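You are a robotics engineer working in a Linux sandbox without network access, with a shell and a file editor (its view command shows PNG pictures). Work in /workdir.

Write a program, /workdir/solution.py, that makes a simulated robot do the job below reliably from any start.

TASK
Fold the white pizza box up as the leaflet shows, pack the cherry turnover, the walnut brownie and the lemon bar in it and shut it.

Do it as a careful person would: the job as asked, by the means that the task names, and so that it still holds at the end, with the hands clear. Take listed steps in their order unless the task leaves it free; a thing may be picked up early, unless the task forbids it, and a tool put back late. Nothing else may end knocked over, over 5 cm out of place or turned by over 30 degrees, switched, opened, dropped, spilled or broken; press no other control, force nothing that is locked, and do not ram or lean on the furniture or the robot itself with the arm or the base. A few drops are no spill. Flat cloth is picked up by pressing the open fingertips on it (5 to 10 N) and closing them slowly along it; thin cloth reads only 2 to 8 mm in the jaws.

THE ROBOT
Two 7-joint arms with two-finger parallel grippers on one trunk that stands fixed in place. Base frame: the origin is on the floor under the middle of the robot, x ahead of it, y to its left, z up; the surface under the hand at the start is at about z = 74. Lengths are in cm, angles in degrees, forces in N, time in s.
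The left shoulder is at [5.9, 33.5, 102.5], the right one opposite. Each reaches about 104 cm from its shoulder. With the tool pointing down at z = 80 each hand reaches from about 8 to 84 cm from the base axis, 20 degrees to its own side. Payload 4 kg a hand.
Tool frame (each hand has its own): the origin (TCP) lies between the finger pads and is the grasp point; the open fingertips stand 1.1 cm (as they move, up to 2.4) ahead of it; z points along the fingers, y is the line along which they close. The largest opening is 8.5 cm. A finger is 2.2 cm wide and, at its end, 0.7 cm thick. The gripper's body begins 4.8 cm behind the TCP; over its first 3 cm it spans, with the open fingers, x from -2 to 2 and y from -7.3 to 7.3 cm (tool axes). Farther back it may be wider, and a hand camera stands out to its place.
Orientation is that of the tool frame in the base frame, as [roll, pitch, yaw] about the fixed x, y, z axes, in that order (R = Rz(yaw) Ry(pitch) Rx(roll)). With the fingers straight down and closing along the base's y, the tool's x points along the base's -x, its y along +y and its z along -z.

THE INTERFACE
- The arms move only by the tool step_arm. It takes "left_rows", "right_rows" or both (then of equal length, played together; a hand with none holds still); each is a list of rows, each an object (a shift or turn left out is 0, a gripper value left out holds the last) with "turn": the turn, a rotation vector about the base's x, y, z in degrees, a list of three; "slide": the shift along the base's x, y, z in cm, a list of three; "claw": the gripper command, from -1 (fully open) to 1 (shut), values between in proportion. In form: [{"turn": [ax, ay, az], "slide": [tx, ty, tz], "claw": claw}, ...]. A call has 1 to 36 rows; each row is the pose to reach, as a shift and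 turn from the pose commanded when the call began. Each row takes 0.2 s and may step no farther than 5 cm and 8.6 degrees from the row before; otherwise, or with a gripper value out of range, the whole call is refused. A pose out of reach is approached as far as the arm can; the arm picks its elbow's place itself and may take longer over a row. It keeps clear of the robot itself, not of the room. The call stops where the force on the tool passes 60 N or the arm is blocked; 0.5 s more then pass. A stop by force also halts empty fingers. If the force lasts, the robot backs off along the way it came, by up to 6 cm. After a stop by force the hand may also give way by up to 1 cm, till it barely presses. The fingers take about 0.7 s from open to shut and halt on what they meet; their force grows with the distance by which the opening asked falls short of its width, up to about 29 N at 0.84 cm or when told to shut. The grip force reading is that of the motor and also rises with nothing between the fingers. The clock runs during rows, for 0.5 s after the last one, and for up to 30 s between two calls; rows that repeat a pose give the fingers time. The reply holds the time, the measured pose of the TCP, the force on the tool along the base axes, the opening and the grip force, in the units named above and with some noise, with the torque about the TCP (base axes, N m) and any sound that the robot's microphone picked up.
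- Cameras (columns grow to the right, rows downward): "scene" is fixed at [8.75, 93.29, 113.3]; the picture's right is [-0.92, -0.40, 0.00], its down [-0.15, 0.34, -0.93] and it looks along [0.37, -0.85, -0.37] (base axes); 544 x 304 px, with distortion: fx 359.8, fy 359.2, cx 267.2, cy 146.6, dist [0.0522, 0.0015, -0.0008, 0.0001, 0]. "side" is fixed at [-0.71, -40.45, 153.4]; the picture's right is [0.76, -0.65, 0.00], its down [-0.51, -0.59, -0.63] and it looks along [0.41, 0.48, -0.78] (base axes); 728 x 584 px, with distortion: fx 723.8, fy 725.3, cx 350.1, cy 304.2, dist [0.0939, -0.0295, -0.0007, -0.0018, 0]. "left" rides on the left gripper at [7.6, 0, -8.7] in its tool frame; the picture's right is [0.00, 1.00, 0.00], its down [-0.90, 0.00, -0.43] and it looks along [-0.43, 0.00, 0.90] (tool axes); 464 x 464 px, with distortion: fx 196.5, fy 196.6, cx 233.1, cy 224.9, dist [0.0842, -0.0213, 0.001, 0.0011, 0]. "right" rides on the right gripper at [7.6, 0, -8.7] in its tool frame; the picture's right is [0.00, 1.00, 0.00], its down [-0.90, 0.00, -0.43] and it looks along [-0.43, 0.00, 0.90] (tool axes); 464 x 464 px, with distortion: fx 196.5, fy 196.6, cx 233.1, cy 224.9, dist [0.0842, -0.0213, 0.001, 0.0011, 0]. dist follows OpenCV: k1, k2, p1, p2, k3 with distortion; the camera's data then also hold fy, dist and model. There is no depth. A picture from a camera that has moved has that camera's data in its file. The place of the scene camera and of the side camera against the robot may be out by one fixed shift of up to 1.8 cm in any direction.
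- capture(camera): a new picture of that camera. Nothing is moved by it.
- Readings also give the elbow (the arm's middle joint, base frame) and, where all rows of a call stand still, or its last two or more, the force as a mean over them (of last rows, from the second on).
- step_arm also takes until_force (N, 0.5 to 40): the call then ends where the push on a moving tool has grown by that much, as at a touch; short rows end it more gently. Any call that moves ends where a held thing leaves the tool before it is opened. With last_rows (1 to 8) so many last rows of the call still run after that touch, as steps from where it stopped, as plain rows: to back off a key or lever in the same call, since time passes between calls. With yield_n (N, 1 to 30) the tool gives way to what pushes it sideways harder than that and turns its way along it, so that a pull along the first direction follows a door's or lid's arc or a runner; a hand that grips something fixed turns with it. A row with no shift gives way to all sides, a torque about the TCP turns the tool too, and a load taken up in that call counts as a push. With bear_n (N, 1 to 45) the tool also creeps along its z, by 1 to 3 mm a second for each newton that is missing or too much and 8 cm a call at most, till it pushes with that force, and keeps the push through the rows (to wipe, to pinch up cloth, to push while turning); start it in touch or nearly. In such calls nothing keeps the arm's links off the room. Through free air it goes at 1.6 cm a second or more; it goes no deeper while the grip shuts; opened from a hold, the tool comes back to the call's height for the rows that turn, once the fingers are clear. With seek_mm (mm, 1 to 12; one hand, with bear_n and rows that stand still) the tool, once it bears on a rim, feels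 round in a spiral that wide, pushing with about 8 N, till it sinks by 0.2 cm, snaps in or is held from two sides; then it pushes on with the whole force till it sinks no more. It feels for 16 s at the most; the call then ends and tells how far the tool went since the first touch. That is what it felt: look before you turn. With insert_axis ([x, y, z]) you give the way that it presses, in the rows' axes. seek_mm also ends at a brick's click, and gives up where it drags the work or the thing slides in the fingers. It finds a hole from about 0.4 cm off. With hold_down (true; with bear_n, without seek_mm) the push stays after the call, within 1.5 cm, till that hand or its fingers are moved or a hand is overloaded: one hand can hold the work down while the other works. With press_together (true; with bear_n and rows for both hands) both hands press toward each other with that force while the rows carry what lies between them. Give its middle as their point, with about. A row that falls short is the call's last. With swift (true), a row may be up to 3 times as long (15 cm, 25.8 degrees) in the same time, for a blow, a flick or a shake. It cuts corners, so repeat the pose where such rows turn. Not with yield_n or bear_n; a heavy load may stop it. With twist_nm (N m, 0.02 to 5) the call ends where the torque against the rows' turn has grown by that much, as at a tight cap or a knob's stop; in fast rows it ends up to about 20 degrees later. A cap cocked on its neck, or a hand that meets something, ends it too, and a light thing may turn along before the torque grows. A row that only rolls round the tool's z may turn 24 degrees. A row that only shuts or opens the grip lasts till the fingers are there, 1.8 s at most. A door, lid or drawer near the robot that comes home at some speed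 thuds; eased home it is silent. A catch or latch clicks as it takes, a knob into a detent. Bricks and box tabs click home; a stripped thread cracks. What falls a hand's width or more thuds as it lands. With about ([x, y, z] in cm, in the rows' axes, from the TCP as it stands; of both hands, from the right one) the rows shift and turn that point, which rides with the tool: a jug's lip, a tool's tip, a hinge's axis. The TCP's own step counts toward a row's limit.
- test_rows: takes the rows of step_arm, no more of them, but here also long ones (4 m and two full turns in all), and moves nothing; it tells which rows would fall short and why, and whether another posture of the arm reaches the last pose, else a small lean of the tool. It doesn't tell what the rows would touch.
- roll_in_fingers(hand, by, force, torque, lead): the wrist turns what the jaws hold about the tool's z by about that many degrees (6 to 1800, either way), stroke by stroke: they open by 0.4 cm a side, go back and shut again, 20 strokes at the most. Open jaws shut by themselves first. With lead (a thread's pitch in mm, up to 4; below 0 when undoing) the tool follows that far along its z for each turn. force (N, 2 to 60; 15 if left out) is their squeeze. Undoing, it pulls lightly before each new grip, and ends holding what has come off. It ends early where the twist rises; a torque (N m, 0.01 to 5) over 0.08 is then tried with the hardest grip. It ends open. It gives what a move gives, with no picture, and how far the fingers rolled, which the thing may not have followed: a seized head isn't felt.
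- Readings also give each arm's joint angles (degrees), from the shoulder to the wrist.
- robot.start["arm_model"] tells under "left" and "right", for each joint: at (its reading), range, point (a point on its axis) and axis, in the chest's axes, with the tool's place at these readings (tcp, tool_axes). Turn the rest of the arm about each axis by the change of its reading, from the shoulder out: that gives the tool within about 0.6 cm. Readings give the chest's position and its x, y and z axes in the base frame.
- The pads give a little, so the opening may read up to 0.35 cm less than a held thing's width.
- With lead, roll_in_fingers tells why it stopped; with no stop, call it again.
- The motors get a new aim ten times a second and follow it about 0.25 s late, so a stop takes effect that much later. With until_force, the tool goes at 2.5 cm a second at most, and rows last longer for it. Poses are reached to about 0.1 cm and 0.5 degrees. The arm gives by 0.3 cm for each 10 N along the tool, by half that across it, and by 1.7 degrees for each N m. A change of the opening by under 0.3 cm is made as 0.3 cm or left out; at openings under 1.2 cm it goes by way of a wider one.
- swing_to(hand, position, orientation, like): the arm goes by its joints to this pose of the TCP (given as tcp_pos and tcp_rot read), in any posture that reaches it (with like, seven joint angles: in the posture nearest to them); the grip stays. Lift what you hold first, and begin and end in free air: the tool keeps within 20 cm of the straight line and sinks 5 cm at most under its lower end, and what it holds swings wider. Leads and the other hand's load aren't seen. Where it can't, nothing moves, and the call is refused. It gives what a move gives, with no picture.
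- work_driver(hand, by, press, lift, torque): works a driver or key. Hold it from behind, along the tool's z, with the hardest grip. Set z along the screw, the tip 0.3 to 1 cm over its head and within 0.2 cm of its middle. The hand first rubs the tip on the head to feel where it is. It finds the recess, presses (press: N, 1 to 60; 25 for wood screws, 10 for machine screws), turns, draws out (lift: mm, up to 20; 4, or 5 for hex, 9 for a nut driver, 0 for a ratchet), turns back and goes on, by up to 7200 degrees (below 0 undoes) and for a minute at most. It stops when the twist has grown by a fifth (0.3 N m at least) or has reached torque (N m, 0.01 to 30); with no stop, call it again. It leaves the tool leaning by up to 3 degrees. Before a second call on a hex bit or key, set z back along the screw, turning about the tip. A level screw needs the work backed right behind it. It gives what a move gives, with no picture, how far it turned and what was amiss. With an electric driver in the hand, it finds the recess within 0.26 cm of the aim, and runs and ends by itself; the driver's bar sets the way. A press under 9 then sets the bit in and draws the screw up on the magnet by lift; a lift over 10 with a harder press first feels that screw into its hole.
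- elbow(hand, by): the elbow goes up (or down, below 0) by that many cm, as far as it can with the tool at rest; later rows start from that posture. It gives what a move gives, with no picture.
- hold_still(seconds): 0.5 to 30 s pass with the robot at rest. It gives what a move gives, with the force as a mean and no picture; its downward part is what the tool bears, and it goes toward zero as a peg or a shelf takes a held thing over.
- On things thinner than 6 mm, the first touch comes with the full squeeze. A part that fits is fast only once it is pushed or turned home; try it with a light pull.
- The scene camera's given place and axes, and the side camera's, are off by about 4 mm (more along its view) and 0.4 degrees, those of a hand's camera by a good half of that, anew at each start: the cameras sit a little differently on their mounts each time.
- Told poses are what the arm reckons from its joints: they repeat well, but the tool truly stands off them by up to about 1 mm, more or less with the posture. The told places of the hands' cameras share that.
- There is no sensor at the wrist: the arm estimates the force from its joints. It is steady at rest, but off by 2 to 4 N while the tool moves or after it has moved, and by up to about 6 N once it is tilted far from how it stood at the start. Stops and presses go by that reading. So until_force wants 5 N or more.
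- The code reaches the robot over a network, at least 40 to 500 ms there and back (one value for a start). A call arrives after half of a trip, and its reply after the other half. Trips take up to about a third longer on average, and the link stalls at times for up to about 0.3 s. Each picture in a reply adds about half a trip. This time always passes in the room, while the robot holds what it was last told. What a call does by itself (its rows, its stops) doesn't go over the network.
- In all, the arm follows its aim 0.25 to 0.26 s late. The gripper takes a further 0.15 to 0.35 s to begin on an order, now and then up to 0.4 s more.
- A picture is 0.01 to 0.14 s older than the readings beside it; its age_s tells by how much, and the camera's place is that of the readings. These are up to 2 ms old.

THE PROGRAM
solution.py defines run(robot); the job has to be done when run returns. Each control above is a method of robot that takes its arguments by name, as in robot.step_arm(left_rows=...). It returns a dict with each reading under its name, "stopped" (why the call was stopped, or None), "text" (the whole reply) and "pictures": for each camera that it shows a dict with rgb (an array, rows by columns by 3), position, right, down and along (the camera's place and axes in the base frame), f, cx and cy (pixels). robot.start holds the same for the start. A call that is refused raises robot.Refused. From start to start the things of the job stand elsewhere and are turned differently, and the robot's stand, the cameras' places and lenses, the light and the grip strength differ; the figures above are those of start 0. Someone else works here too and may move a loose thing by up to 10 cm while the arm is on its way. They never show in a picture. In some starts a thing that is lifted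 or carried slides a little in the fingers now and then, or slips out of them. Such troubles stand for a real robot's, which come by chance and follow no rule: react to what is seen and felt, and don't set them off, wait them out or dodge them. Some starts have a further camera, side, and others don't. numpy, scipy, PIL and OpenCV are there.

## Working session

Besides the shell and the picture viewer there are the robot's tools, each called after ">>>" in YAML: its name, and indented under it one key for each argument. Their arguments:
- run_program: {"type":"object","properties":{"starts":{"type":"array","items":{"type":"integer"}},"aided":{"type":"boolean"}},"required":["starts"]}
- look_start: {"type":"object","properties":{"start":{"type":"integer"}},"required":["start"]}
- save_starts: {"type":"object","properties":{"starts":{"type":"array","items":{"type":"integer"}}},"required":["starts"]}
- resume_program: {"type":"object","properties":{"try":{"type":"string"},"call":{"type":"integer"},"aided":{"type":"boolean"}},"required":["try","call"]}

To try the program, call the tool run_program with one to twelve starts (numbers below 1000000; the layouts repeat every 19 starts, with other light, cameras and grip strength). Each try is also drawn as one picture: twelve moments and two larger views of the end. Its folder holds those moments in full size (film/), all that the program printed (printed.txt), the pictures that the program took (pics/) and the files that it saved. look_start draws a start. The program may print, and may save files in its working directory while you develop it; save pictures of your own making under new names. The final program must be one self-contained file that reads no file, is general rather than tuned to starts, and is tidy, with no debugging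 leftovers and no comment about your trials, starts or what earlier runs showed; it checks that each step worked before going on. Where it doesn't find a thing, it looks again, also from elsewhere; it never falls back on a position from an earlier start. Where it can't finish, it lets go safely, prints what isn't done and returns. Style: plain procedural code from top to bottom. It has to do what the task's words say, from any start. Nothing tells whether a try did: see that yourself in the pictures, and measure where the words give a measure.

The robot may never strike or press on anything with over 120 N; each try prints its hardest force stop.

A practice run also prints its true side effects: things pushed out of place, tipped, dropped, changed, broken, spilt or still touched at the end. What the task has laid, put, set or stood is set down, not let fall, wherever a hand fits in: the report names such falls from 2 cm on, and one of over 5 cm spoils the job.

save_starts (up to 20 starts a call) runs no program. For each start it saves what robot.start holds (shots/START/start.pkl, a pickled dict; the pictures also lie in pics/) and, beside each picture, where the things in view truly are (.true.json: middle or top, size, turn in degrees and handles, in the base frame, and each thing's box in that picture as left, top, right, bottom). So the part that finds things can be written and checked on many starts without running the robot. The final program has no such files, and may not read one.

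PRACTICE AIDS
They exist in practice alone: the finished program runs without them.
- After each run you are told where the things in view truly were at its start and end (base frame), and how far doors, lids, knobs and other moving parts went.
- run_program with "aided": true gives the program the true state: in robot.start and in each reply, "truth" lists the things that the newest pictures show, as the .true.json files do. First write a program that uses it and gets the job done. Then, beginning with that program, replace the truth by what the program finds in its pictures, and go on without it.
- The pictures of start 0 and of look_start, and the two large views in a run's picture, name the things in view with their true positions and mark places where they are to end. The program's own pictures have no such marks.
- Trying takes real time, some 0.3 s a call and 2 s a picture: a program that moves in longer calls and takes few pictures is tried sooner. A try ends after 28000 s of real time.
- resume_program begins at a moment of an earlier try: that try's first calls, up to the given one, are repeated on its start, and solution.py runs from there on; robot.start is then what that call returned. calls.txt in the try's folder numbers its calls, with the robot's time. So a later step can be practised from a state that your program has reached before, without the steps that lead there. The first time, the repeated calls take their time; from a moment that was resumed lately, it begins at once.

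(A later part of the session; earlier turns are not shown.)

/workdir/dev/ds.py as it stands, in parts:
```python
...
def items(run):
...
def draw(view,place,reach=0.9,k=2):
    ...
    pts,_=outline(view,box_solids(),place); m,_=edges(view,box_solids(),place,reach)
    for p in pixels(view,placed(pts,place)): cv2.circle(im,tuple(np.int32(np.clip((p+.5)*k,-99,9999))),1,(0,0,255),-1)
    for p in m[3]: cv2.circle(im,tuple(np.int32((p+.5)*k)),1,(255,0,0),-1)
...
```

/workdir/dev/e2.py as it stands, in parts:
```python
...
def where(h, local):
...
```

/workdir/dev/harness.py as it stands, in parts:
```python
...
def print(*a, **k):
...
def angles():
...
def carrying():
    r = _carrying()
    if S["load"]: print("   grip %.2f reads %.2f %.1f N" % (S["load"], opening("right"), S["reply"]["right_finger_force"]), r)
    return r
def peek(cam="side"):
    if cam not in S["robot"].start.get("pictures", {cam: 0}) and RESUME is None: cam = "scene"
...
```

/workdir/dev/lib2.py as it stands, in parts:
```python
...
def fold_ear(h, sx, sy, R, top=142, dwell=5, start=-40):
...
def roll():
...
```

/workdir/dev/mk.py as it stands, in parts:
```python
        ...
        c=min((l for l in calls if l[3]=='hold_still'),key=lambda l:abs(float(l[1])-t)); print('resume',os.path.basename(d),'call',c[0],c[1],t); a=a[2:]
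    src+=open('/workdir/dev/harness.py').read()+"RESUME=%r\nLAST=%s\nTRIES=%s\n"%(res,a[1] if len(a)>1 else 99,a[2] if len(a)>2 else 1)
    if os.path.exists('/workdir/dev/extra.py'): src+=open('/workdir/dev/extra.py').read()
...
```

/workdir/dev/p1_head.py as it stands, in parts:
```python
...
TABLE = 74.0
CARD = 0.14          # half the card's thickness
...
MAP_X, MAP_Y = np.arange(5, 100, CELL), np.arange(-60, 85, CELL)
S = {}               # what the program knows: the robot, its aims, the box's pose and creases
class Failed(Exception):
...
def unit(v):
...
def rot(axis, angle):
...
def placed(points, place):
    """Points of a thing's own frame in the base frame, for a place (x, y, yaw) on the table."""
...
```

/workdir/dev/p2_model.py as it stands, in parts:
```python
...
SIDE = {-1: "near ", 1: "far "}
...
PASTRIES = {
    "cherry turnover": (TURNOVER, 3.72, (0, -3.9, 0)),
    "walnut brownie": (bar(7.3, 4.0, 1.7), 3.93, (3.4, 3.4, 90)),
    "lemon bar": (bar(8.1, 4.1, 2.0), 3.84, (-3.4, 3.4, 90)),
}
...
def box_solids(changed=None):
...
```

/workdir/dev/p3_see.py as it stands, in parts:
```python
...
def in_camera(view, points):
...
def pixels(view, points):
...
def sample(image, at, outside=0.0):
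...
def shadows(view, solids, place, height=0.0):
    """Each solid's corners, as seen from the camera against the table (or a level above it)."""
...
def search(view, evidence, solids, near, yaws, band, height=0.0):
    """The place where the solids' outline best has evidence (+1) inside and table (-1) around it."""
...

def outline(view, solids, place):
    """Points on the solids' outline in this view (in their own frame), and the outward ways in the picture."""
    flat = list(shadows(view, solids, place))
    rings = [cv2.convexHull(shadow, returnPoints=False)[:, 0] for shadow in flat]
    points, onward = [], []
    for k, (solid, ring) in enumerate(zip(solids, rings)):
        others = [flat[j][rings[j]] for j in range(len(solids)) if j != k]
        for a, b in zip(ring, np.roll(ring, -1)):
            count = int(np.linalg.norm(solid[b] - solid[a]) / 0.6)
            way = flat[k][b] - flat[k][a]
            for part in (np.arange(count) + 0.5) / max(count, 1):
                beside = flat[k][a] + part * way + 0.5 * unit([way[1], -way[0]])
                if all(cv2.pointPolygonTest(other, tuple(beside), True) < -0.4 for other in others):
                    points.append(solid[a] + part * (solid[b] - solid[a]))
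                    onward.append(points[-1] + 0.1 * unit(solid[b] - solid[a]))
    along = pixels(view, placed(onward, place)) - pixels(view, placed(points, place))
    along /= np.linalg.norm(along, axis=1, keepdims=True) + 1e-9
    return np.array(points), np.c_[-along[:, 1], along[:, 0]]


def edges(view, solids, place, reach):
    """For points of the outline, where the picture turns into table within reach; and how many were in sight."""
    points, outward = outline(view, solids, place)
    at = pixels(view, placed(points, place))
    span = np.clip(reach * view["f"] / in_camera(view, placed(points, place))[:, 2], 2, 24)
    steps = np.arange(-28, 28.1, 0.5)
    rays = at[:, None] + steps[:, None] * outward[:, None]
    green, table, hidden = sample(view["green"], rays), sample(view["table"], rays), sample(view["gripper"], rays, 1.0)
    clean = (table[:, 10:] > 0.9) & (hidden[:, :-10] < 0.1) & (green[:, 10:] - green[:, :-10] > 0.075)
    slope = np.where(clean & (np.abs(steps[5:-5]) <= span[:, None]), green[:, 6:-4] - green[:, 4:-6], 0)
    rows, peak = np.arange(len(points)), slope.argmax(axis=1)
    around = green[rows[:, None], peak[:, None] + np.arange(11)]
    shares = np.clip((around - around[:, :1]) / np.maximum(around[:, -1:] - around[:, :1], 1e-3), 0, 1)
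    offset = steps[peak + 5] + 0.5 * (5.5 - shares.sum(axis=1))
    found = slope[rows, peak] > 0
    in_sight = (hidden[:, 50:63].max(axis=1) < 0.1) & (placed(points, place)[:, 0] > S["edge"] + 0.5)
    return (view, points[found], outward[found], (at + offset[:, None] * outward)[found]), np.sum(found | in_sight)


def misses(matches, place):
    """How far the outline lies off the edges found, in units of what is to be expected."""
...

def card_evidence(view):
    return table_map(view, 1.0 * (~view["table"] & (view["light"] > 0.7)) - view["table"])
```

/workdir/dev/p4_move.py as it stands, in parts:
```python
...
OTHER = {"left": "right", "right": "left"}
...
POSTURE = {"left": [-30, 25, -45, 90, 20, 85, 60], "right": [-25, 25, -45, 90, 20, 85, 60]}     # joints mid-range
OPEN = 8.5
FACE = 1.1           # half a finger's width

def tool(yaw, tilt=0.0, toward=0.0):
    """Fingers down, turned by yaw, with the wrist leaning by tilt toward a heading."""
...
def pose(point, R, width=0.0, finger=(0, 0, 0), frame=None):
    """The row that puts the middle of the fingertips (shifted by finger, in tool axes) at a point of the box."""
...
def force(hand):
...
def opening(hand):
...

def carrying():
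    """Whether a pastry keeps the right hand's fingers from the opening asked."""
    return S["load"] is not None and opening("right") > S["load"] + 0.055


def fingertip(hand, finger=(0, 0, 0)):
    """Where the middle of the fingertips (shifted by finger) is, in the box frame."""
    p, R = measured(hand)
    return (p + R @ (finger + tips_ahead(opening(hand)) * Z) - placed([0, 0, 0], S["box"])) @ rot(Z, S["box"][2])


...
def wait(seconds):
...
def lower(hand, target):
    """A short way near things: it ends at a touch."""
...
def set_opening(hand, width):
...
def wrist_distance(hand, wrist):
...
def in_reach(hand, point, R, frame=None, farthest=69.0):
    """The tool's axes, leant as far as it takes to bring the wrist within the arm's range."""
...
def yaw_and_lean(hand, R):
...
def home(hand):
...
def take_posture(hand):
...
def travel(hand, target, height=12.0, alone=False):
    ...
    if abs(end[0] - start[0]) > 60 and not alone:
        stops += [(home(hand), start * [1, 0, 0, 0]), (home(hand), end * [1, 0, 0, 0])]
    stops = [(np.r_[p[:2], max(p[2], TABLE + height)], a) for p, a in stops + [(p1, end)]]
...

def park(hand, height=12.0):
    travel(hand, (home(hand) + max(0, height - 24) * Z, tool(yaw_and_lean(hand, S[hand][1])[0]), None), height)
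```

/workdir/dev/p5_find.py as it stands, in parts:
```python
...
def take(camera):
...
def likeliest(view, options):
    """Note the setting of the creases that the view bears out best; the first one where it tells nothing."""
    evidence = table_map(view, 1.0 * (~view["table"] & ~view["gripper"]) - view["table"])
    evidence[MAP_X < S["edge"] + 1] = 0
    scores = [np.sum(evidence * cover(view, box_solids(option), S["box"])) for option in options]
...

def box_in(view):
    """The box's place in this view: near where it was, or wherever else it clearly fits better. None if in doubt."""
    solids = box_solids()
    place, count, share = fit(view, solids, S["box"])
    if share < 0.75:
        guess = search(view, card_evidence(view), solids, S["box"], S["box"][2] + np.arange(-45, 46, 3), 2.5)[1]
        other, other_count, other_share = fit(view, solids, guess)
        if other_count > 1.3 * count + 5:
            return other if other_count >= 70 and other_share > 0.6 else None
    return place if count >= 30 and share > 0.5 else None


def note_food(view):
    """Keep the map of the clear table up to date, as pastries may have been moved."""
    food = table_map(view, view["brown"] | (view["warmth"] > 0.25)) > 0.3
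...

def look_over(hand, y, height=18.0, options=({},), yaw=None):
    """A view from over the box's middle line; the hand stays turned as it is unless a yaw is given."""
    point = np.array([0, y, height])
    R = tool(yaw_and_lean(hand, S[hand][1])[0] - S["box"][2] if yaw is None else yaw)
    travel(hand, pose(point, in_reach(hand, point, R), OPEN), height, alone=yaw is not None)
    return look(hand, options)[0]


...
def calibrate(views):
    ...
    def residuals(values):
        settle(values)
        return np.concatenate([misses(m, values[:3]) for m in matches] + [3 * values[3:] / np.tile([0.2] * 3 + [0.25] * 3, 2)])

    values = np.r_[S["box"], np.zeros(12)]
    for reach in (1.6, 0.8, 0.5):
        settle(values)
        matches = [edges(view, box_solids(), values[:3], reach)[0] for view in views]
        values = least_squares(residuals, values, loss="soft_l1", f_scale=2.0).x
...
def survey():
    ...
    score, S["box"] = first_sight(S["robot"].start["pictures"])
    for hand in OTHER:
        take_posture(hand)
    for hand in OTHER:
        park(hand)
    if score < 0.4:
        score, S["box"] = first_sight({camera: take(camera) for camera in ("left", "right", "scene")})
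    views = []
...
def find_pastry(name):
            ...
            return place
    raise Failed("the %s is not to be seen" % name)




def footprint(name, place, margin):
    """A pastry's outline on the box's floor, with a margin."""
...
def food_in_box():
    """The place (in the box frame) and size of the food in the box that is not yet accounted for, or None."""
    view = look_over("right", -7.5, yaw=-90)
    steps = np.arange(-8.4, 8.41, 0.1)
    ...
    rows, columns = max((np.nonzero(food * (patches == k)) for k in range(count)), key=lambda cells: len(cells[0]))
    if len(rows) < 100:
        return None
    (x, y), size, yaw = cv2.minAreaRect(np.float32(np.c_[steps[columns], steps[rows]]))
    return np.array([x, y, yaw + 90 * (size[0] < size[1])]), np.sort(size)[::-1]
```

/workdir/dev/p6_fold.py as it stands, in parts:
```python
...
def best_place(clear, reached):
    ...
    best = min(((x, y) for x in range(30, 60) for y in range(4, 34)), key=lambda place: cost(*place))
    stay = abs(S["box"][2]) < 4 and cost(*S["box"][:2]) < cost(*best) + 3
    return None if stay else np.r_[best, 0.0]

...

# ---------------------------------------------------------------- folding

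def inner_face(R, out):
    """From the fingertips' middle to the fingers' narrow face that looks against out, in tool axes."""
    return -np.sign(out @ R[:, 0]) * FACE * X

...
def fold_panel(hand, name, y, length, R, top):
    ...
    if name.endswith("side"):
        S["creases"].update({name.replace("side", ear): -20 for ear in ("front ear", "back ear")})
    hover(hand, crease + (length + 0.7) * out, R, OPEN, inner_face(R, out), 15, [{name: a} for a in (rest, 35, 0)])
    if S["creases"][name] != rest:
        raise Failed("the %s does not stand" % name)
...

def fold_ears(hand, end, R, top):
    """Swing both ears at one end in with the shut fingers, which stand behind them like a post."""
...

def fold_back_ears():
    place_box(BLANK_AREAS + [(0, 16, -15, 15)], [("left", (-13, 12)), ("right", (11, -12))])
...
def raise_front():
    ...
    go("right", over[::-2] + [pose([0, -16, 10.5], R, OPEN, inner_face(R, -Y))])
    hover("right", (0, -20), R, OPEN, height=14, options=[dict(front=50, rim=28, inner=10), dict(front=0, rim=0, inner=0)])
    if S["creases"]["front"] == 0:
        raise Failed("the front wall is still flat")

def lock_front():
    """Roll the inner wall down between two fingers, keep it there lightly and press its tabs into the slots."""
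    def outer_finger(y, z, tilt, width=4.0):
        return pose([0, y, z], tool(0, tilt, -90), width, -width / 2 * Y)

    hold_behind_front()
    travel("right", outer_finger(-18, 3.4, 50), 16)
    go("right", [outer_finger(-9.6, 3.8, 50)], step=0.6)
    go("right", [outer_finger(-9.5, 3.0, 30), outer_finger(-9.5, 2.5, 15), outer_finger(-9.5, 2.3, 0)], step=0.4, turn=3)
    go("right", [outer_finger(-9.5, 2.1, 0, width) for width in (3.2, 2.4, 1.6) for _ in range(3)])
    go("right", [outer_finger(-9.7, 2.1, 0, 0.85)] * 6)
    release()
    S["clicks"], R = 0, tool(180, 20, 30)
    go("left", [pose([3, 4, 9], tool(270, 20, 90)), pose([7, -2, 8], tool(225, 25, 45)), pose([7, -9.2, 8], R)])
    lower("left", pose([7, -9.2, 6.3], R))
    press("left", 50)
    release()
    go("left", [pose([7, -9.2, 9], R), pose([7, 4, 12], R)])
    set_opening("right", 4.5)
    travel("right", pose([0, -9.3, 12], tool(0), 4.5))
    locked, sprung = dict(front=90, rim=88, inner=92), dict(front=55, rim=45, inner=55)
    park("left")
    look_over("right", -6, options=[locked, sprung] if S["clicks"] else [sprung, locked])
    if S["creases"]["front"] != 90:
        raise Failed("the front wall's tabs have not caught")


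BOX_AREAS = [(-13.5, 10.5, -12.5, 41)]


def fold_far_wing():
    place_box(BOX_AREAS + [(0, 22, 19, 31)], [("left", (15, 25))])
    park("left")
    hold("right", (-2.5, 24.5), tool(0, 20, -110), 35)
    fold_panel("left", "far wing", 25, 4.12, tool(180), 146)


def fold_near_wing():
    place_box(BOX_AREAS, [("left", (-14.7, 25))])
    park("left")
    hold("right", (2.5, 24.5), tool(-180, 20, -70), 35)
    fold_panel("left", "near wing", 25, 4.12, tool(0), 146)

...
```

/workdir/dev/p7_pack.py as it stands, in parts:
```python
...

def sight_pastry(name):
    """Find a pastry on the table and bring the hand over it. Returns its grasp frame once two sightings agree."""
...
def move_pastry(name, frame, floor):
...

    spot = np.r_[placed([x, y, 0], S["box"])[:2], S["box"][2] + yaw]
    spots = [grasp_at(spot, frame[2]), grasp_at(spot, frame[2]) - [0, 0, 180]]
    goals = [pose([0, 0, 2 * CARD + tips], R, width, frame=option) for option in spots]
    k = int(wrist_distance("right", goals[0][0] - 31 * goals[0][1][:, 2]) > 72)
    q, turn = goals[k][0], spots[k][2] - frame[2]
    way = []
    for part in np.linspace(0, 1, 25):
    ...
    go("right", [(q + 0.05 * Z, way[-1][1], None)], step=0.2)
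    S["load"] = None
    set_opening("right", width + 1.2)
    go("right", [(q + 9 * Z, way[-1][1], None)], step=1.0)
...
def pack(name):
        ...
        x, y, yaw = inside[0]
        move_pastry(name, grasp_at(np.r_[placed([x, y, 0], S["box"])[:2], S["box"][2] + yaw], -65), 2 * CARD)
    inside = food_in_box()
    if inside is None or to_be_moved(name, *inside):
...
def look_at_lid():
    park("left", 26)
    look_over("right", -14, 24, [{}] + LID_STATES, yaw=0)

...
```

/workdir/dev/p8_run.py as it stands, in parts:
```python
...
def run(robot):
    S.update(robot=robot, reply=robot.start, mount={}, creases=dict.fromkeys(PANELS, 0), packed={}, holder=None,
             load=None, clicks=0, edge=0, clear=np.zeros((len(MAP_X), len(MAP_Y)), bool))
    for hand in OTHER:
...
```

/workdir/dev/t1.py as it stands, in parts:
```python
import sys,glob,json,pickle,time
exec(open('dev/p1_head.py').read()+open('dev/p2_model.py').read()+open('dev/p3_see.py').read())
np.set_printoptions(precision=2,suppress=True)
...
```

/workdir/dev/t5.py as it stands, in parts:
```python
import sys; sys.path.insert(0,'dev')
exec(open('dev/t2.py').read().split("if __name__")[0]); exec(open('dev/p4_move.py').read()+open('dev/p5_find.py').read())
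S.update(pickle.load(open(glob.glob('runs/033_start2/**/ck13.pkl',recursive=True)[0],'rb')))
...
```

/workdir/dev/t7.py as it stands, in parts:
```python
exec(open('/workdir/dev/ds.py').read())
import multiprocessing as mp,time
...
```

```bash
cd /workdir; cp dev/p3_see.py dev/bak/p3_034.py; python3 - <<'EOF'
p='dev/p3_see.py'; s=open(p).read()
a=s.index('def outline('); b=s.index('def card_evidence')
s=s[:a]+'''def outline(view, solids, place):
    """Points on the solids' outline in this view, as mixtures of their corners, and the outward ways in the picture.
    Steep panels seen from outside are left out, as they take on the table's tint."""
    flat = list(shadows(view, solids, place))
    rings = [cv2.convexHull(shadow, returnPoints=False)[:, 0] for shadow in flat]
    corners = placed(np.vstack(solids), place)
    single = np.split(np.eye(len(corners)), np.cumsum([len(solid) for solid in solids]))
    points, onward = [], []
    for k, (solid, ring) in enumerate(zip(solids, rings)):
        low, high = single[k][:2] @ corners
        if unit(high - low) @ unit(view["position"] - low) < -0.15 and unit(high - low)[2] > -0.5:
            continue
        others = [flat[j][rings[j]] for j in range(len(solids)) if j != k]
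        for a, b in zip(ring, np.roll(ring, -1)):
            count = int(np.linalg.norm(solid[b] - solid[a]) / 0.6)
            way = flat[k][b] - flat[k][a]
            for part in (np.arange(count) + 0.5) / max(count, 1):
                beside = flat[k][a] + part * way + 0.5 * unit([way[1], -way[0]])
                if all(cv2.pointPolygonTest(other, tuple(beside), True) < -0.4 for other in others):
                    points.append((1 - part) * single[k][a] + part * single[k][b])
                    onward.append(single[k][b] - single[k][a])
    points, onward = np.array(points), np.array(onward)
    along = pixels(view, (points + 0.02 * onward) @ corners) - pixels(view, points @ corners)
    along /= np.linalg.norm(along, axis=1, keepdims=True) + 1e-9
    return points, np.c_[-along[:, 1], along[:, 0]]


def edges(view, solids, place, reach):
    """For points of the outline, where the picture turns into table within reach; and how many were in sight."""
    mixtures, outward = outline(view, solids, place)
    points = mixtures @ placed(np.vstack(solids), place)
    at = pixels(view, points)
    span = np.clip(reach * view["f"] / in_camera(view, points)[:, 2], 2, 24)
    steps = np.arange(-28, 28.1, 0.5)
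    rays = at[:, None] + steps[:, None] * outward[:, None]
    green, table, hidden = sample(view["green"], rays), sample(view["table"], rays), sample(view["gripper"], rays, 1.0)
    clean = (table[:, 10:] > 0.9) & (hidden[:, :-10] < 0.1) & (green[:, 10:] - green[:, :-10] > 0.075)
    slope = np.where(clean & (np.abs(steps[5:-5]) <= span[:, None]), green[:, 6:-4] - green[:, 4:-6], 0)
    rows, peak = np.arange(len(points)), slope.argmax(axis=1)
    around = green[rows[:, None], peak[:, None] + np.arange(11)]
    shares = np.clip((around - around[:, :1]) / np.maximum(around[:, -1:] - around[:, :1], 1e-3), 0, 1)
    offset = steps[peak + 5] + 0.5 * (5.5 - shares.sum(axis=1))
    found = slope[rows, peak] > 0
    rays = points - view["position"]
    on_table = view["position"][0] + rays[:, 0] * (TABLE - view["position"][2]) / rays[:, 2] > S["edge"] + 0.5
    in_sight = (hidden[:, 50:63].max(axis=1) < 0.1) & on_table
    return (view, mixtures[found], outward[found], (at + offset[:, None] * outward)[found]), np.sum(found | in_sight)


def misses(matches, solids, place):
    """How far the outline lies off the edges found, in units of what is to be expected."""
    view, mixtures, outward, at = matches
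    points = mixtures @ placed(np.vstack(solids), place)
    scale = view["f"] / in_camera(view, points)[:, 2]
    return np.sum((pixels(view, points) - at) * outward, axis=1) / np.hypot(0.4, scale * (0.04 + 0.03 * (points[:, 2] - TABLE)))


def fit(view, solids, place, bent=(), leeway=1.0):
    """The place refined on the picture's edges, the count of points that agree and their share.
    The solids may also give toward (or away from) each of their bent forms."""
    corners, cuts = np.vstack(solids), np.cumsum([len(solid) for solid in solids])[:-1]
    bends = np.array([np.vstack(form) - corners for form in bent]).reshape((-1,) + corners.shape)
    guess = values = np.r_[place, np.zeros(len(bent))]
    scales = np.r_[leeway * np.array([0.5, 0.5, 1.5]), np.ones(len(bent))]

    def shaped(values):
        return np.split(corners + np.tensordot(values[3:], bends, 1), cuts), values[:3]

    def residuals(values):
        off = misses(matches, *shaped(values)) * 0.5 / reach
        return np.r_[np.sign(off) * np.sqrt(np.log1p(off ** 2)), (values - guess) / scales]

    for reach in (1.6 * leeway, 0.8, 0.5):
        matches, in_sight = edges(view, *shaped(values), reach)
        if len(matches[1]) < 8:
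            return guess[:3], 0, 0.0
        values = least_squares(residuals, values, x_scale=scales, ftol=1e-4).x
    agree = np.sum(np.abs(misses(matches, *shaped(values))) < 2.5)
    return values[:3], agree, agree / max(in_sight, 1)


'''+s[b:]
open(p,'w').write(s)
p='dev/p5_find.py'; s=open(p).read()
a=s.index('def box_in('); b=s.index('def note_food')
s=s[:a]+'''def box_in(view):
    """The box's place in this view: where it was, or wherever else it clearly fits better. None if in doubt."""
    solids = box_solids()
    bent = [box_solids({name: angle + (9 if angle < 0 else 4)}) for name, angle in S["creases"].items() if angle]
    place, count, share = fit(view, solids, S["box"], bent, 0.5)
    if share < 0.85:
        found = search(view, card_evidence(view), solids, S["box"], S["box"][2] + np.arange(-45, 46, 3), 2.5)[1]
        other = max((fit(view, solids, guess, bent) for guess in (S["box"], found)), key=lambda result: result[1])
        if other[1] > 1.15 * count + 5:
            return other[0] if other[1] >= 70 and other[2] > 0.7 else None
    return place if count >= 25 and share > 0.6 else None


'''+s[b:]
s=s.replace("[misses(m, values[:3]) for m in matches]","[misses(m, solids, values[:3]) for m in matches]").replace("    values = np.r_[S[\"box\"], np.zeros(12)]","    solids, values = box_solids(), np.r_[S[\"box\"], np.zeros(12)]").replace("edges(view, box_solids(), values[:3], reach)[0]","edges(view, solids, values[:3], reach)[0]")
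open(p,'w').write(s)
p='dev/ds.py'; s=open(p).read()
s=s.replace("pixels(view,placed(pts,place))","pixels(view,pts@placed(np.vstack(box_solids()),place))")
open(p,'w').write(s)
EOF
OMP_NUM_THREADS=1 python3 dev/t7.py
```

```text
204 views 76s
small None 5 median 0.22 >0.6: 2 >1: 0 >2: 0
1.2cm None 10 median 0.24 >0.6: 16 >1: 3 >2: 2
6cm None 45 median 0.25 >0.6: 7 >1: 2 >2: 1
033_start2/pics/372_right.png 839 [nan nan nan] [  1. -26.  18.]
034_start1/pics/415_right.png 923 [nan nan nan] [-20. -25.  17.]
034_start1/pics/452_right.png 986 [nan nan nan] [ 10. -14.  17.]
034_start1/pics/524_right.png 1100 [nan nan nan] [ -3. -24.  17.]
034_start13/pics/197_right.png 421 [0.99 0.98 0.98] [ 13. -19.  26.]
034_start13/pics/223_right.png 484 [0.15 4.48 4.47] [  1. -28.  24.]
034_start4/pics/432_right.png 916 [nan nan nan] [ -1. -28.  17.]
```

```bash
cd /workdir; sed -i 's/    if not r\[0\]<0.8 or r\[2\]>1.5: print.*/    if not (r<0.8).all() and (r[0]<9 or 0): print(v["file"][9:].replace("\/pics",""),int(v["t"]),r,(np.array(v["position"])-np.r_[true_box(v)[:2],74]).round(0),sum(abs(a)>0 for a in v["creases"].values()))/' dev/t7.py; OMP_NUM_THREADS=1 python3 dev/t7.py | sort -k7 | cut -c1-100
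```

```text
204 views 75s
start16/046_right.png 67 [0.08 0.09  nan] [-23.  -0.  20.] 0
start1/045_right.png 63 [0.09 0.12  nan] [-23.  -3.  20.] 0
start1/557_right.png 1167 [0.1  0.15  nan] [-19.  -9.  14.] 14
start4/120_right.png 244 [0.22 0.28  nan] [  0. -16.  18.] 6
start1/206_right.png 448 [0.15 0.84  nan] [  0. -28.  24.] 6
start16/146_left.png 287 [0.21  nan  nan] [23.  0. 20.] 6
start16/149_left.png 291 [0.11 0.16  nan] [23.  0. 28.] 6
start16/153_left.png 294 [0.1 0.1 nan] [23.  0. 36.] 6
start13/223_right.png 484 [0.15 4.48 4.47] [  1. -28.  24.] 6
start13/306_right.png 641 [0.21 0.69  nan] [  1. -28.  24.] 9
start1/141_left.png 285 [0.12 0.06  nan] [-13.  18.  21.] 6
start7/301_left.png 689 [0.54 0.56  nan] [-22.  25.  20.] 10
start4/308_right.png 645 [0.38 0.47  nan] [-9.  3. 21.] 10
start4/388_right.png 844 [0.37 0.37  nan] [-9.  3. 21.] 12
start2/363_right.png 825 [0.28 0.78  nan] [  5. -24.  34.] 12
start1/331_right.png 707 [0.24 0.39  nan] [-9.  6. 21.] 10
start7/278_right.png 643 [0.35 0.79  nan] [-9.  6. 21.] 10
start1/402_right.png 901 [0.31 0.36  nan] [-9.  6. 21.] 12
start1/280_right.png 583 [0.31 0.89  nan] [-9.  6. 21.] 9
start1/288_right.png 597 [0.22 0.21  nan] [-9.  6. 21.] 9
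start0/136_right.png 292 [0.22 0.28 1.48] [ -0. -16.  18.] 6
start7/205_right.png 464 [0.23  nan  nan] [ -0. -28.  24.] 6
start13/114_left.png 238 [0.18 0.19  nan] [24. -0. 25.] 5
start16/113_left.png 237 [0.12 0.15  nan] [23. -0. 25.] 5
start16/116_left.png 241 [0.08 0.09  nan] [24. -0. 33.] 6
start16/120_left.png 244 [0.11 0.11  nan] [23. -0. 41.] 6
start4/466_right.png 983 [0.28 0.28  nan] [-19. -12.  14.] 12
start4/494_right.png 1035 [0.21 0.17  nan] [-19. -12.  14.] 12
start1/590_right.png 1269 [0.11 0.15  nan] [ -8. -14.  34.] 14
start1/429_right.png 952 [0.13 0.83 0.16] [ 0.  0. 28.] 12
start4/153_left.png 320 [0.18 0.18  nan] [ 0. 16. 18.] 6
start1/379_left.png 833 [0.14 0.14  nan] [ 0. 46. 20.] 11
start7/332_left.png 786 [0.41 0.35  nan] [ 0. 46. 20.] 11
start7/370_left.png 880 [0.46 2.42  nan] [ 0. 46. 20.] 12
start7/345_left.png 838 [0.54 0.52  nan] [ 0. 46. 25.] 11
start7/414_left.png 993 [0.52 0.5   nan] [ 0. 46. 25.] 12
start13/194_right.png 416 [0.18  nan  nan] [ 13. -19.  21.] 6
start7/176_right.png 394 [0.17  nan  nan] [ 13. -19.  21.] 6
start13/197_right.png 421 [0.99 0.98 0.98] [ 13. -19.  26.] 6
1.2cm None 10 median 0.24 >0.6: 16 >1: 3 >2: 2
start13/346_left.png 717 [0.1  0.11  nan] [-1. 16. 18.] 9
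start13/158_left.png 332 [0.29 0.23  nan] [13. 18. 21.] 6
start7/143_left.png 314 [0.1 nan nan] [13. 18. 21.] 6
small None 5 median 0.22 >0.6: 2 >1: 0 >2: 0
start1/336_right.png 718 [0.32 0.32  nan] [11. 20. 20.] 10
6cm None 45 median 0.25 >0.6: 7 >1: 2 >2: 1
start2/410_right.png 906 [0.21 1.18  nan] [ 9. -9. 17.] 12
```

```bash
cd /workdir; python3 - <<'EOF'
def sub(p,*pairs):
    s=open(p).read()
    for a,b in pairs:
        assert s.count(a)==1,(p,a,s.count(a)); s=s.replace(a,b)
    open(p,'w').write(s)
def between(p,a,b,new):
    s=open(p).read(); i=s.index(a); j=s.index(b,i) if b else len(s); open(p,'w').write(s[:i]+new+s[j:])
sub('dev/p2_model.py',('TURNOVER, 3.72','TURNOVER, 3.66'),('1.7), 3.93','1.7), 3.96'),('2.0), 3.84','2.0), 3.82'))
between('dev/p4_move.py','def carrying','def fingertip','''def carrying():
    """Whether the right hand's fingers bear on a pastry. The force is small, so it is read up to three times."""
    for _ in range(3 if S["load"] else 0):
        if S["reply"]["right_finger_force"] > 0.35:
            return True
        wait(0.5)
    return False


''')
sub('dev/p4_move.py',
('''        stops += [(home(hand), start * [1, 0, 0, 0]), (home(hand), end * [1, 0, 0, 0])]''',
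 '''        stops += [(home(hand), np.r_[np.clip(axes[0], *HOME_YAWS[hand]), 0, 0, 0]) for axes in (start, end)]'''),
('''    travel(hand, (home(hand) + max(0, height - 24) * Z, tool(yaw_and_lean(hand, S[hand][1])[0]), None), height)''',
 '''    yaw = np.clip(yaw_and_lean(hand, S[hand][1])[0], *HOME_YAWS[hand])
    travel(hand, (home(hand) + max(0, height - 24) * Z, tool(yaw), None), height, alone=True)'''),
('OPEN = 8.5\n','HOME_YAWS = {"left": (40, 300), "right": (-290, 10)}\nOPEN = 8.5\n'))
sub('dev/p5_find.py',
('1.0 * (~view["table"] & ~view["gripper"]) - view["table"])\n    evidence[MAP_X < S["edge"] + 1] = 0','0.5 * (~view["table"] & ~view["gripper"]) - view["table"])\n    evidence[MAP_X < S["edge"] + 1] = 0'),
('''    raise Failed("the %s is not to be seen" % name)




''','''    raise Failed("the %s is not to be seen" % name)


'''),
('''    if len(rows) < 100:
        return None
    (x, y), size, yaw = cv2.minAreaRect(np.float32(np.c_[steps[columns], steps[rows]]))
    return np.array([x, y, yaw + 90 * (size[0] < size[1])]), np.sort(size)[::-1]''','''    if len(rows) < 100:
        return None
    (x, y), size, yaw = cv2.minAreaRect(np.float32(np.c_[steps[columns], steps[rows]]))
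    return (np.array([x, y, yaw + 90 * (size[0] < size[1])]), np.sort(size)[::-1]) if min(size) > 1.2 else None
'''),
('''def look_over(hand, y, height=18.0, options=({},), yaw=None):
    """A view from over the box's middle line; the hand stays turned as it is unless a yaw is given."""
    point = np.array([0, y, height])
    R = tool(yaw_and_lean(hand, S[hand][1])[0] - S["box"][2] if yaw is None else yaw)
    travel(hand, pose(point, in_reach(hand, point, R), OPEN), height, alone=yaw is not None)
    return look(hand, options)[0]
''','''def look_over(hand, y, R, height=18.0, options=({},)):
    """A view from over the box's middle line, with the other hand parked."""
    point = np.array([0, y, height])
    travel(hand, pose(point, in_reach(hand, point, R), OPEN), height, alone=True)
    return look(hand, options)
'''),
('''            point = np.array([0, y, height])
            travel(hand, pose(point, in_reach(hand, point, tool(yaw - S["box"][2])), OPEN), alone=True)
            view, moved = look(hand)
''','''            view, moved = look_over(hand, y, tool(yaw - S["box"][2]), height)
'''),
('view = look_over("right", -7.5, yaw=-90)','view = look_over("right", -7.5, tool(-90))[0]'))
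sub('dev/p6_fold.py',
('''    stay = abs(S["box"][2]) < 4 and cost(*S["box"][:2]) < cost(*best) + 3
    return None if stay else np.r_[best, 0.0]''','''    good = cost(*S["box"][:2]) < cost(*best) + 3 or np.linalg.norm(S["box"][:2] - best) < 0.7
    return None if good and abs(S["box"][2]) < 4 else np.r_[best, 0.0]'''),
('''    hover(hand, crease + (length + 0.7) * out, R, OPEN, inner_face(R, out), 15, [{name: a} for a in (rest, 35, 0)])
''','''    travel(hand, pose(crease + (length + 0.7) * out + 15 * Z, R, OPEN, inner_face(R, out)))
    likeliest(take(hand), [{name: angle} for angle in (rest, 35, 0)])
'''),
('''        S["creases"].update({name.replace("side", ear): -20 for ear in ("front ear", "back ear")})''',
 '''        S["creases"].update({name.replace("side", ear): EAR_BACK for ear in ("front ear", "back ear")})'''),
('''    hover("right", (0, -20), R, OPEN, height=14, options=[dict(front=50, rim=28, inner=10), dict(front=0, rim=0, inner=0)])
''','''    travel("right", pose([0, -20, 14], R, OPEN))
    likeliest(take("right"), [dict(front=50, rim=28, inner=10), dict(front=0, rim=0, inner=0)])
'''),
('''# ---------------------------------------------------------------- folding
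''','''# ---------------------------------------------------------------- folding

EAR_BACK = -20       # the floor bends a side's ears back as the side is folded over

'''))
between('dev/p6_fold.py','def fold_ears','def fold_back_ears','''def fold_ear(hand, sign, way_y, R, top):
    """Swing an ear in with the shut fingers, which stand behind it like a post."""
    corner = np.array([sign * 9.15, way_y * 9.3, 2.0])
    R = in_reach(hand, corner + 2 * sign * X, R, farthest=72)

    def post(angle, over=0.0):
        turn = rot(Z, sign * way_y * angle)
        along, behind = turn @ (way_y * Y), turn @ (sign * X)
        gap = CARD + FACE * abs(behind @ R[:, 0]) + 1.3 * abs(behind @ R[:, 1])
        return pose(corner + 3.8 * along + gap * behind + over * Z, R)

    travel(hand, post(-42, 6), 10)
    lower(hand, post(-42))
    go(hand, [post(angle) for angle in np.linspace(-42, top, 24)])
    wait(10)
    go(hand, [post(angle) for angle in np.linspace(top, 55, 9)])


def fold_ears(hand, end, R, top):
    """Fold in those of the ears at one end that are seen to stick out."""
    way_y, rest = 1 if end == "back" else -1, 0.58 * top
    names = {sign: "%s%s ear" % (side, end) for sign, side in SIDE.items()}
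    options = [{}] + [{names[-1]: a, names[1]: b} for a in (rest, EAR_BACK) for b in (rest, EAR_BACK)]
    point = np.array([0, way_y * 14, 14])
    for _ in range(3):
        hover(hand, point, in_reach(hand, point, R), OPEN, height=14, options=options)
        if all(S["creases"][name] == rest for name in names.values()):
            return
        for sign, name in names.items():
            if S["creases"][name] != rest:
                fold_ear(hand, sign, way_y, R, top)
                S["creases"][name] = rest
    raise Failed("one of the %s ears is not folded in" % end)


''')
between('dev/p6_fold.py','def lock_front','BOX_AREAS =','''def outer_finger(y, z, tilt, width=4.0):
    """The right hand astride the front wall, with the outer finger's pad at this place."""
    return pose([0, y, z], tool(0, tilt, -90), width, -width / 2 * Y)


def roll_inner_wall():
    """Push the front wall upright with one finger while the other rolls the inner wall down behind it."""
    hold_behind_front()
    travel("right", outer_finger(-18, 3.4, 50), 16)
    go("right", [outer_finger(-9.6, 3.8, 50)], step=0.6)
    go("right", [outer_finger(-9.5, 3.0, 30), outer_finger(-9.5, 2.5, 15), outer_finger(-9.5, 2.3, 0)], step=0.4, turn=3)
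    go("right", [outer_finger(-9.5, z, 0, width) for z, width in ((2.1, 3.2), (1.6, 2.4), (1.2, 1.6)) for _ in range(3)])
    go("right", [outer_finger(-9.7, 1.1, 0, 0.85)] * 6)
    release()


def press_tabs_home():
    """The left hand presses on the wall's top, and the right one pinches ever more till the tabs find their slots."""
    R = tool(180, 20, 30)
    go("left", [pose([3, 4, 9], tool(270, 20, 90)), pose([7, -2, 8], tool(225, 25, 45)), pose([7, -9.25, 8], R)])
    lower("left", pose([7, -9.25, 6.3], R))
    press("left", 50)
    for width in (0.55, 0.25, 0.0, 0.7):
        if S["clicks"] < 2:
            set_opening("right", 1.6)
            go("right", [S["right"] + (width,)] * 7)
    release()
    go("left", [pose([7, -9.25, 9], R), pose([7, 4, 12], R)])
    set_opening("right", 4.5)
    travel("right", pose([0, -9.3, 12], tool(0), 4.5))


def lock_front():
    """The wall counts as locked once its tabs are heard to click and it is seen to stand."""
    locked, sprung = dict(front=90, rim=88, inner=92), dict(front=53, rim=54, inner=42)
    if S["clicks"] < 2:
        roll_inner_wall()
        S["creases"].update(sprung)
        press_tabs_home()
    park("left")
    look_over("right", -6, tool(0), options=[locked, sprung] if S["clicks"] else [sprung, locked])
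    if not S["clicks"] or S["creases"]["front"] != 90:
        S["clicks"] = 0
        raise Failed("the front wall's tabs have not caught")


''')
between('dev/p7_pack.py','def sight_pastry','    spot = np.r_','''def around_pastry(name, frame, height):
    """The row that has the right hand's fingers on either side of a pastry, their lowest point at this height."""
    width = PASTRIES[name][1]
    R = in_reach("right", np.zeros(3), tool(0), frame, 72)
    tips = height + FACE * abs(R[2, 0]) + (width / 2 + 0.7) * abs(R[2, 1])
    return pose([0, 0, tips], R, width, frame=frame)[:2] + (width + 1.5,)


def sight_pastry(name):
    """Find a pastry on the table and come down over it, looking again on the way. Returns its grasp frame."""
    place, height = find_pastry(name), 7
    for _ in range(8):
        frame = grasp_at(place, -65 if height == 7 else frame[2])
        if height == 7:
            travel("right", around_pastry(name, frame, height), alone=True)
        else:
            lower("right", around_pastry(name, frame, height))
        seen = pastry_in(take("right"), name, place)
        place = find_pastry(name) if seen is None else seen
        still = seen is not None and np.linalg.norm(place[:2] - frame[:2]) < 1.5
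        if still and height == 3:
            return grasp_at(place, frame[2])
        height = 3 if still else 7
    raise Failed("the %s does not stay in place" % name)


def close_gently(name):
    """Close the fingers step by step only till they touch, so that they leave no dent."""
    set_opening("right", PASTRIES[name][1] + 0.5)
    for width in np.arange(PASTRIES[name][1], 1.5, -0.3):
        S["load"] = False
        go("right", [S["right"] + (width,)] * 6)
        S["load"] = True
        if carrying():
            return
    raise Failed("the %s is not between the fingers" % name)


def move_pastry(name, frame, floor):
    """Take the pastry under the hand across its width, carry it low (but over the wall) and set it down in its place."""
    _, width, (x, y, yaw) = PASTRIES[name]
    p, axes, wide = around_pastry(name, frame, floor + 0.2)
    go("right", [(p + 2.6 * Z, axes, wide), (p, axes, wide)], step=0.4, until_force=6)
    close_gently(name)

''')
sub('dev/p7_pack.py',
('''    goals = [pose([0, 0, 2 * CARD + tips], R, width, frame=option) for option in spots]
    k = int(wrist_distance("right", goals[0][0] - 31 * goals[0][1][:, 2]) > 72)
    q, turn = goals[k][0], spots[k][2] - frame[2]
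''','''    turns = [option[2] - frame[2] for option in spots]
    goals = [placed([0, 0, 2 * CARD - floor], spot) + rot(Z, turn) @ (p - placed([0, 0, 0], frame)) for turn in turns]
    k = int(wrist_distance("right", goals[0] - 31 * rot(Z, turns[0]) @ axes[:, 2]) > 72)
    q, turn = goals[k], turns[k]
'''),
('''    S["load"] = None
    set_opening("right", width + 1.2)''','''    S["load"] = False
    set_opening("right", width + 1.2)'''),
('''        move_pastry(name, grasp_at(np.r_[placed([x, y, 0], S["box"])[:2], S["box"][2] + yaw], -65), 2 * CARD)
''','''        frame = grasp_at(np.r_[placed([x, y, 0], S["box"])[:2], S["box"][2] + yaw], -65)
        travel("right", around_pastry(name, frame, 7), alone=True)
        move_pastry(name, frame, 2 * CARD)
'''),
('look_over("right", -14, 24, [{}] + LID_STATES, yaw=0)','look_over("right", -8, tool(0, 22, -90), 25, [{}] + LID_STATES)'))
sub('dev/p8_run.py',('S["load"] = None','S["load"] = False'),('load=None','load=False'),
('''    for hand in OTHER:
        park(hand, 26)
''','''    for hand in OTHER:
        try:
            park(hand, 26)
        except Failed:
            take_posture(hand)
'''))
sub('dev/harness.py',('load=None','load=False'),
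('''    if S["load"]: print("   grip %.2f reads %.2f %.1f N" % (S["load"], opening("right"), S["reply"]["right_finger_force"]), r)''','''    if S["load"]: print("   grip reads %.2f %.1f N" % (opening("right"), S["reply"]["right_finger_force"]), r)'''),
('''def peek(''','''_likeliest = likeliest
def likeliest(view, options):
    before = dict(S["creases"]); _likeliest(view, options)
    if any(S["creases"][n] != a for n, a in {**before, **options[0]}.items()): print("   creases ->", {n: a for n, a in S["creases"].items() if a != {**before, **options[0]}[n]}, angles())
def peek('''))
EOF
cat > dev/extra.py <<'EOF'
def state(tag):
    S["robot"].capture(camera="right")
    print("   [%s] t=%d open %.2f %.1fN R" % (tag, S["reply"]["time_s"], opening("right"), S["reply"]["right_finger_force"]), fingertip("right"), force("right"), "L", fingertip("left"), force("left"), " ".join(a for a in angles().split() if a[:2] in ("FW", "WT", "IW")), "clicks", S["clicks"])
_go = go
def go(hand, way, *a, **k):
    _go(hand, way, *a, **k)
    caller = sys._getframe(1).f_code.co_name
    if hand == "right" and (caller == "press_tabs_home" or caller == "roll_inner_wall" and way[-1][2] < 2): state("%.2f" % way[-1][2])
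_press2 = press
def press(hand, load):
    _press2(hand, load)
    if load == 50: state("pressed")
EOF
python3 dev/mk.py dev 99 3
```

```text
(no output)
```

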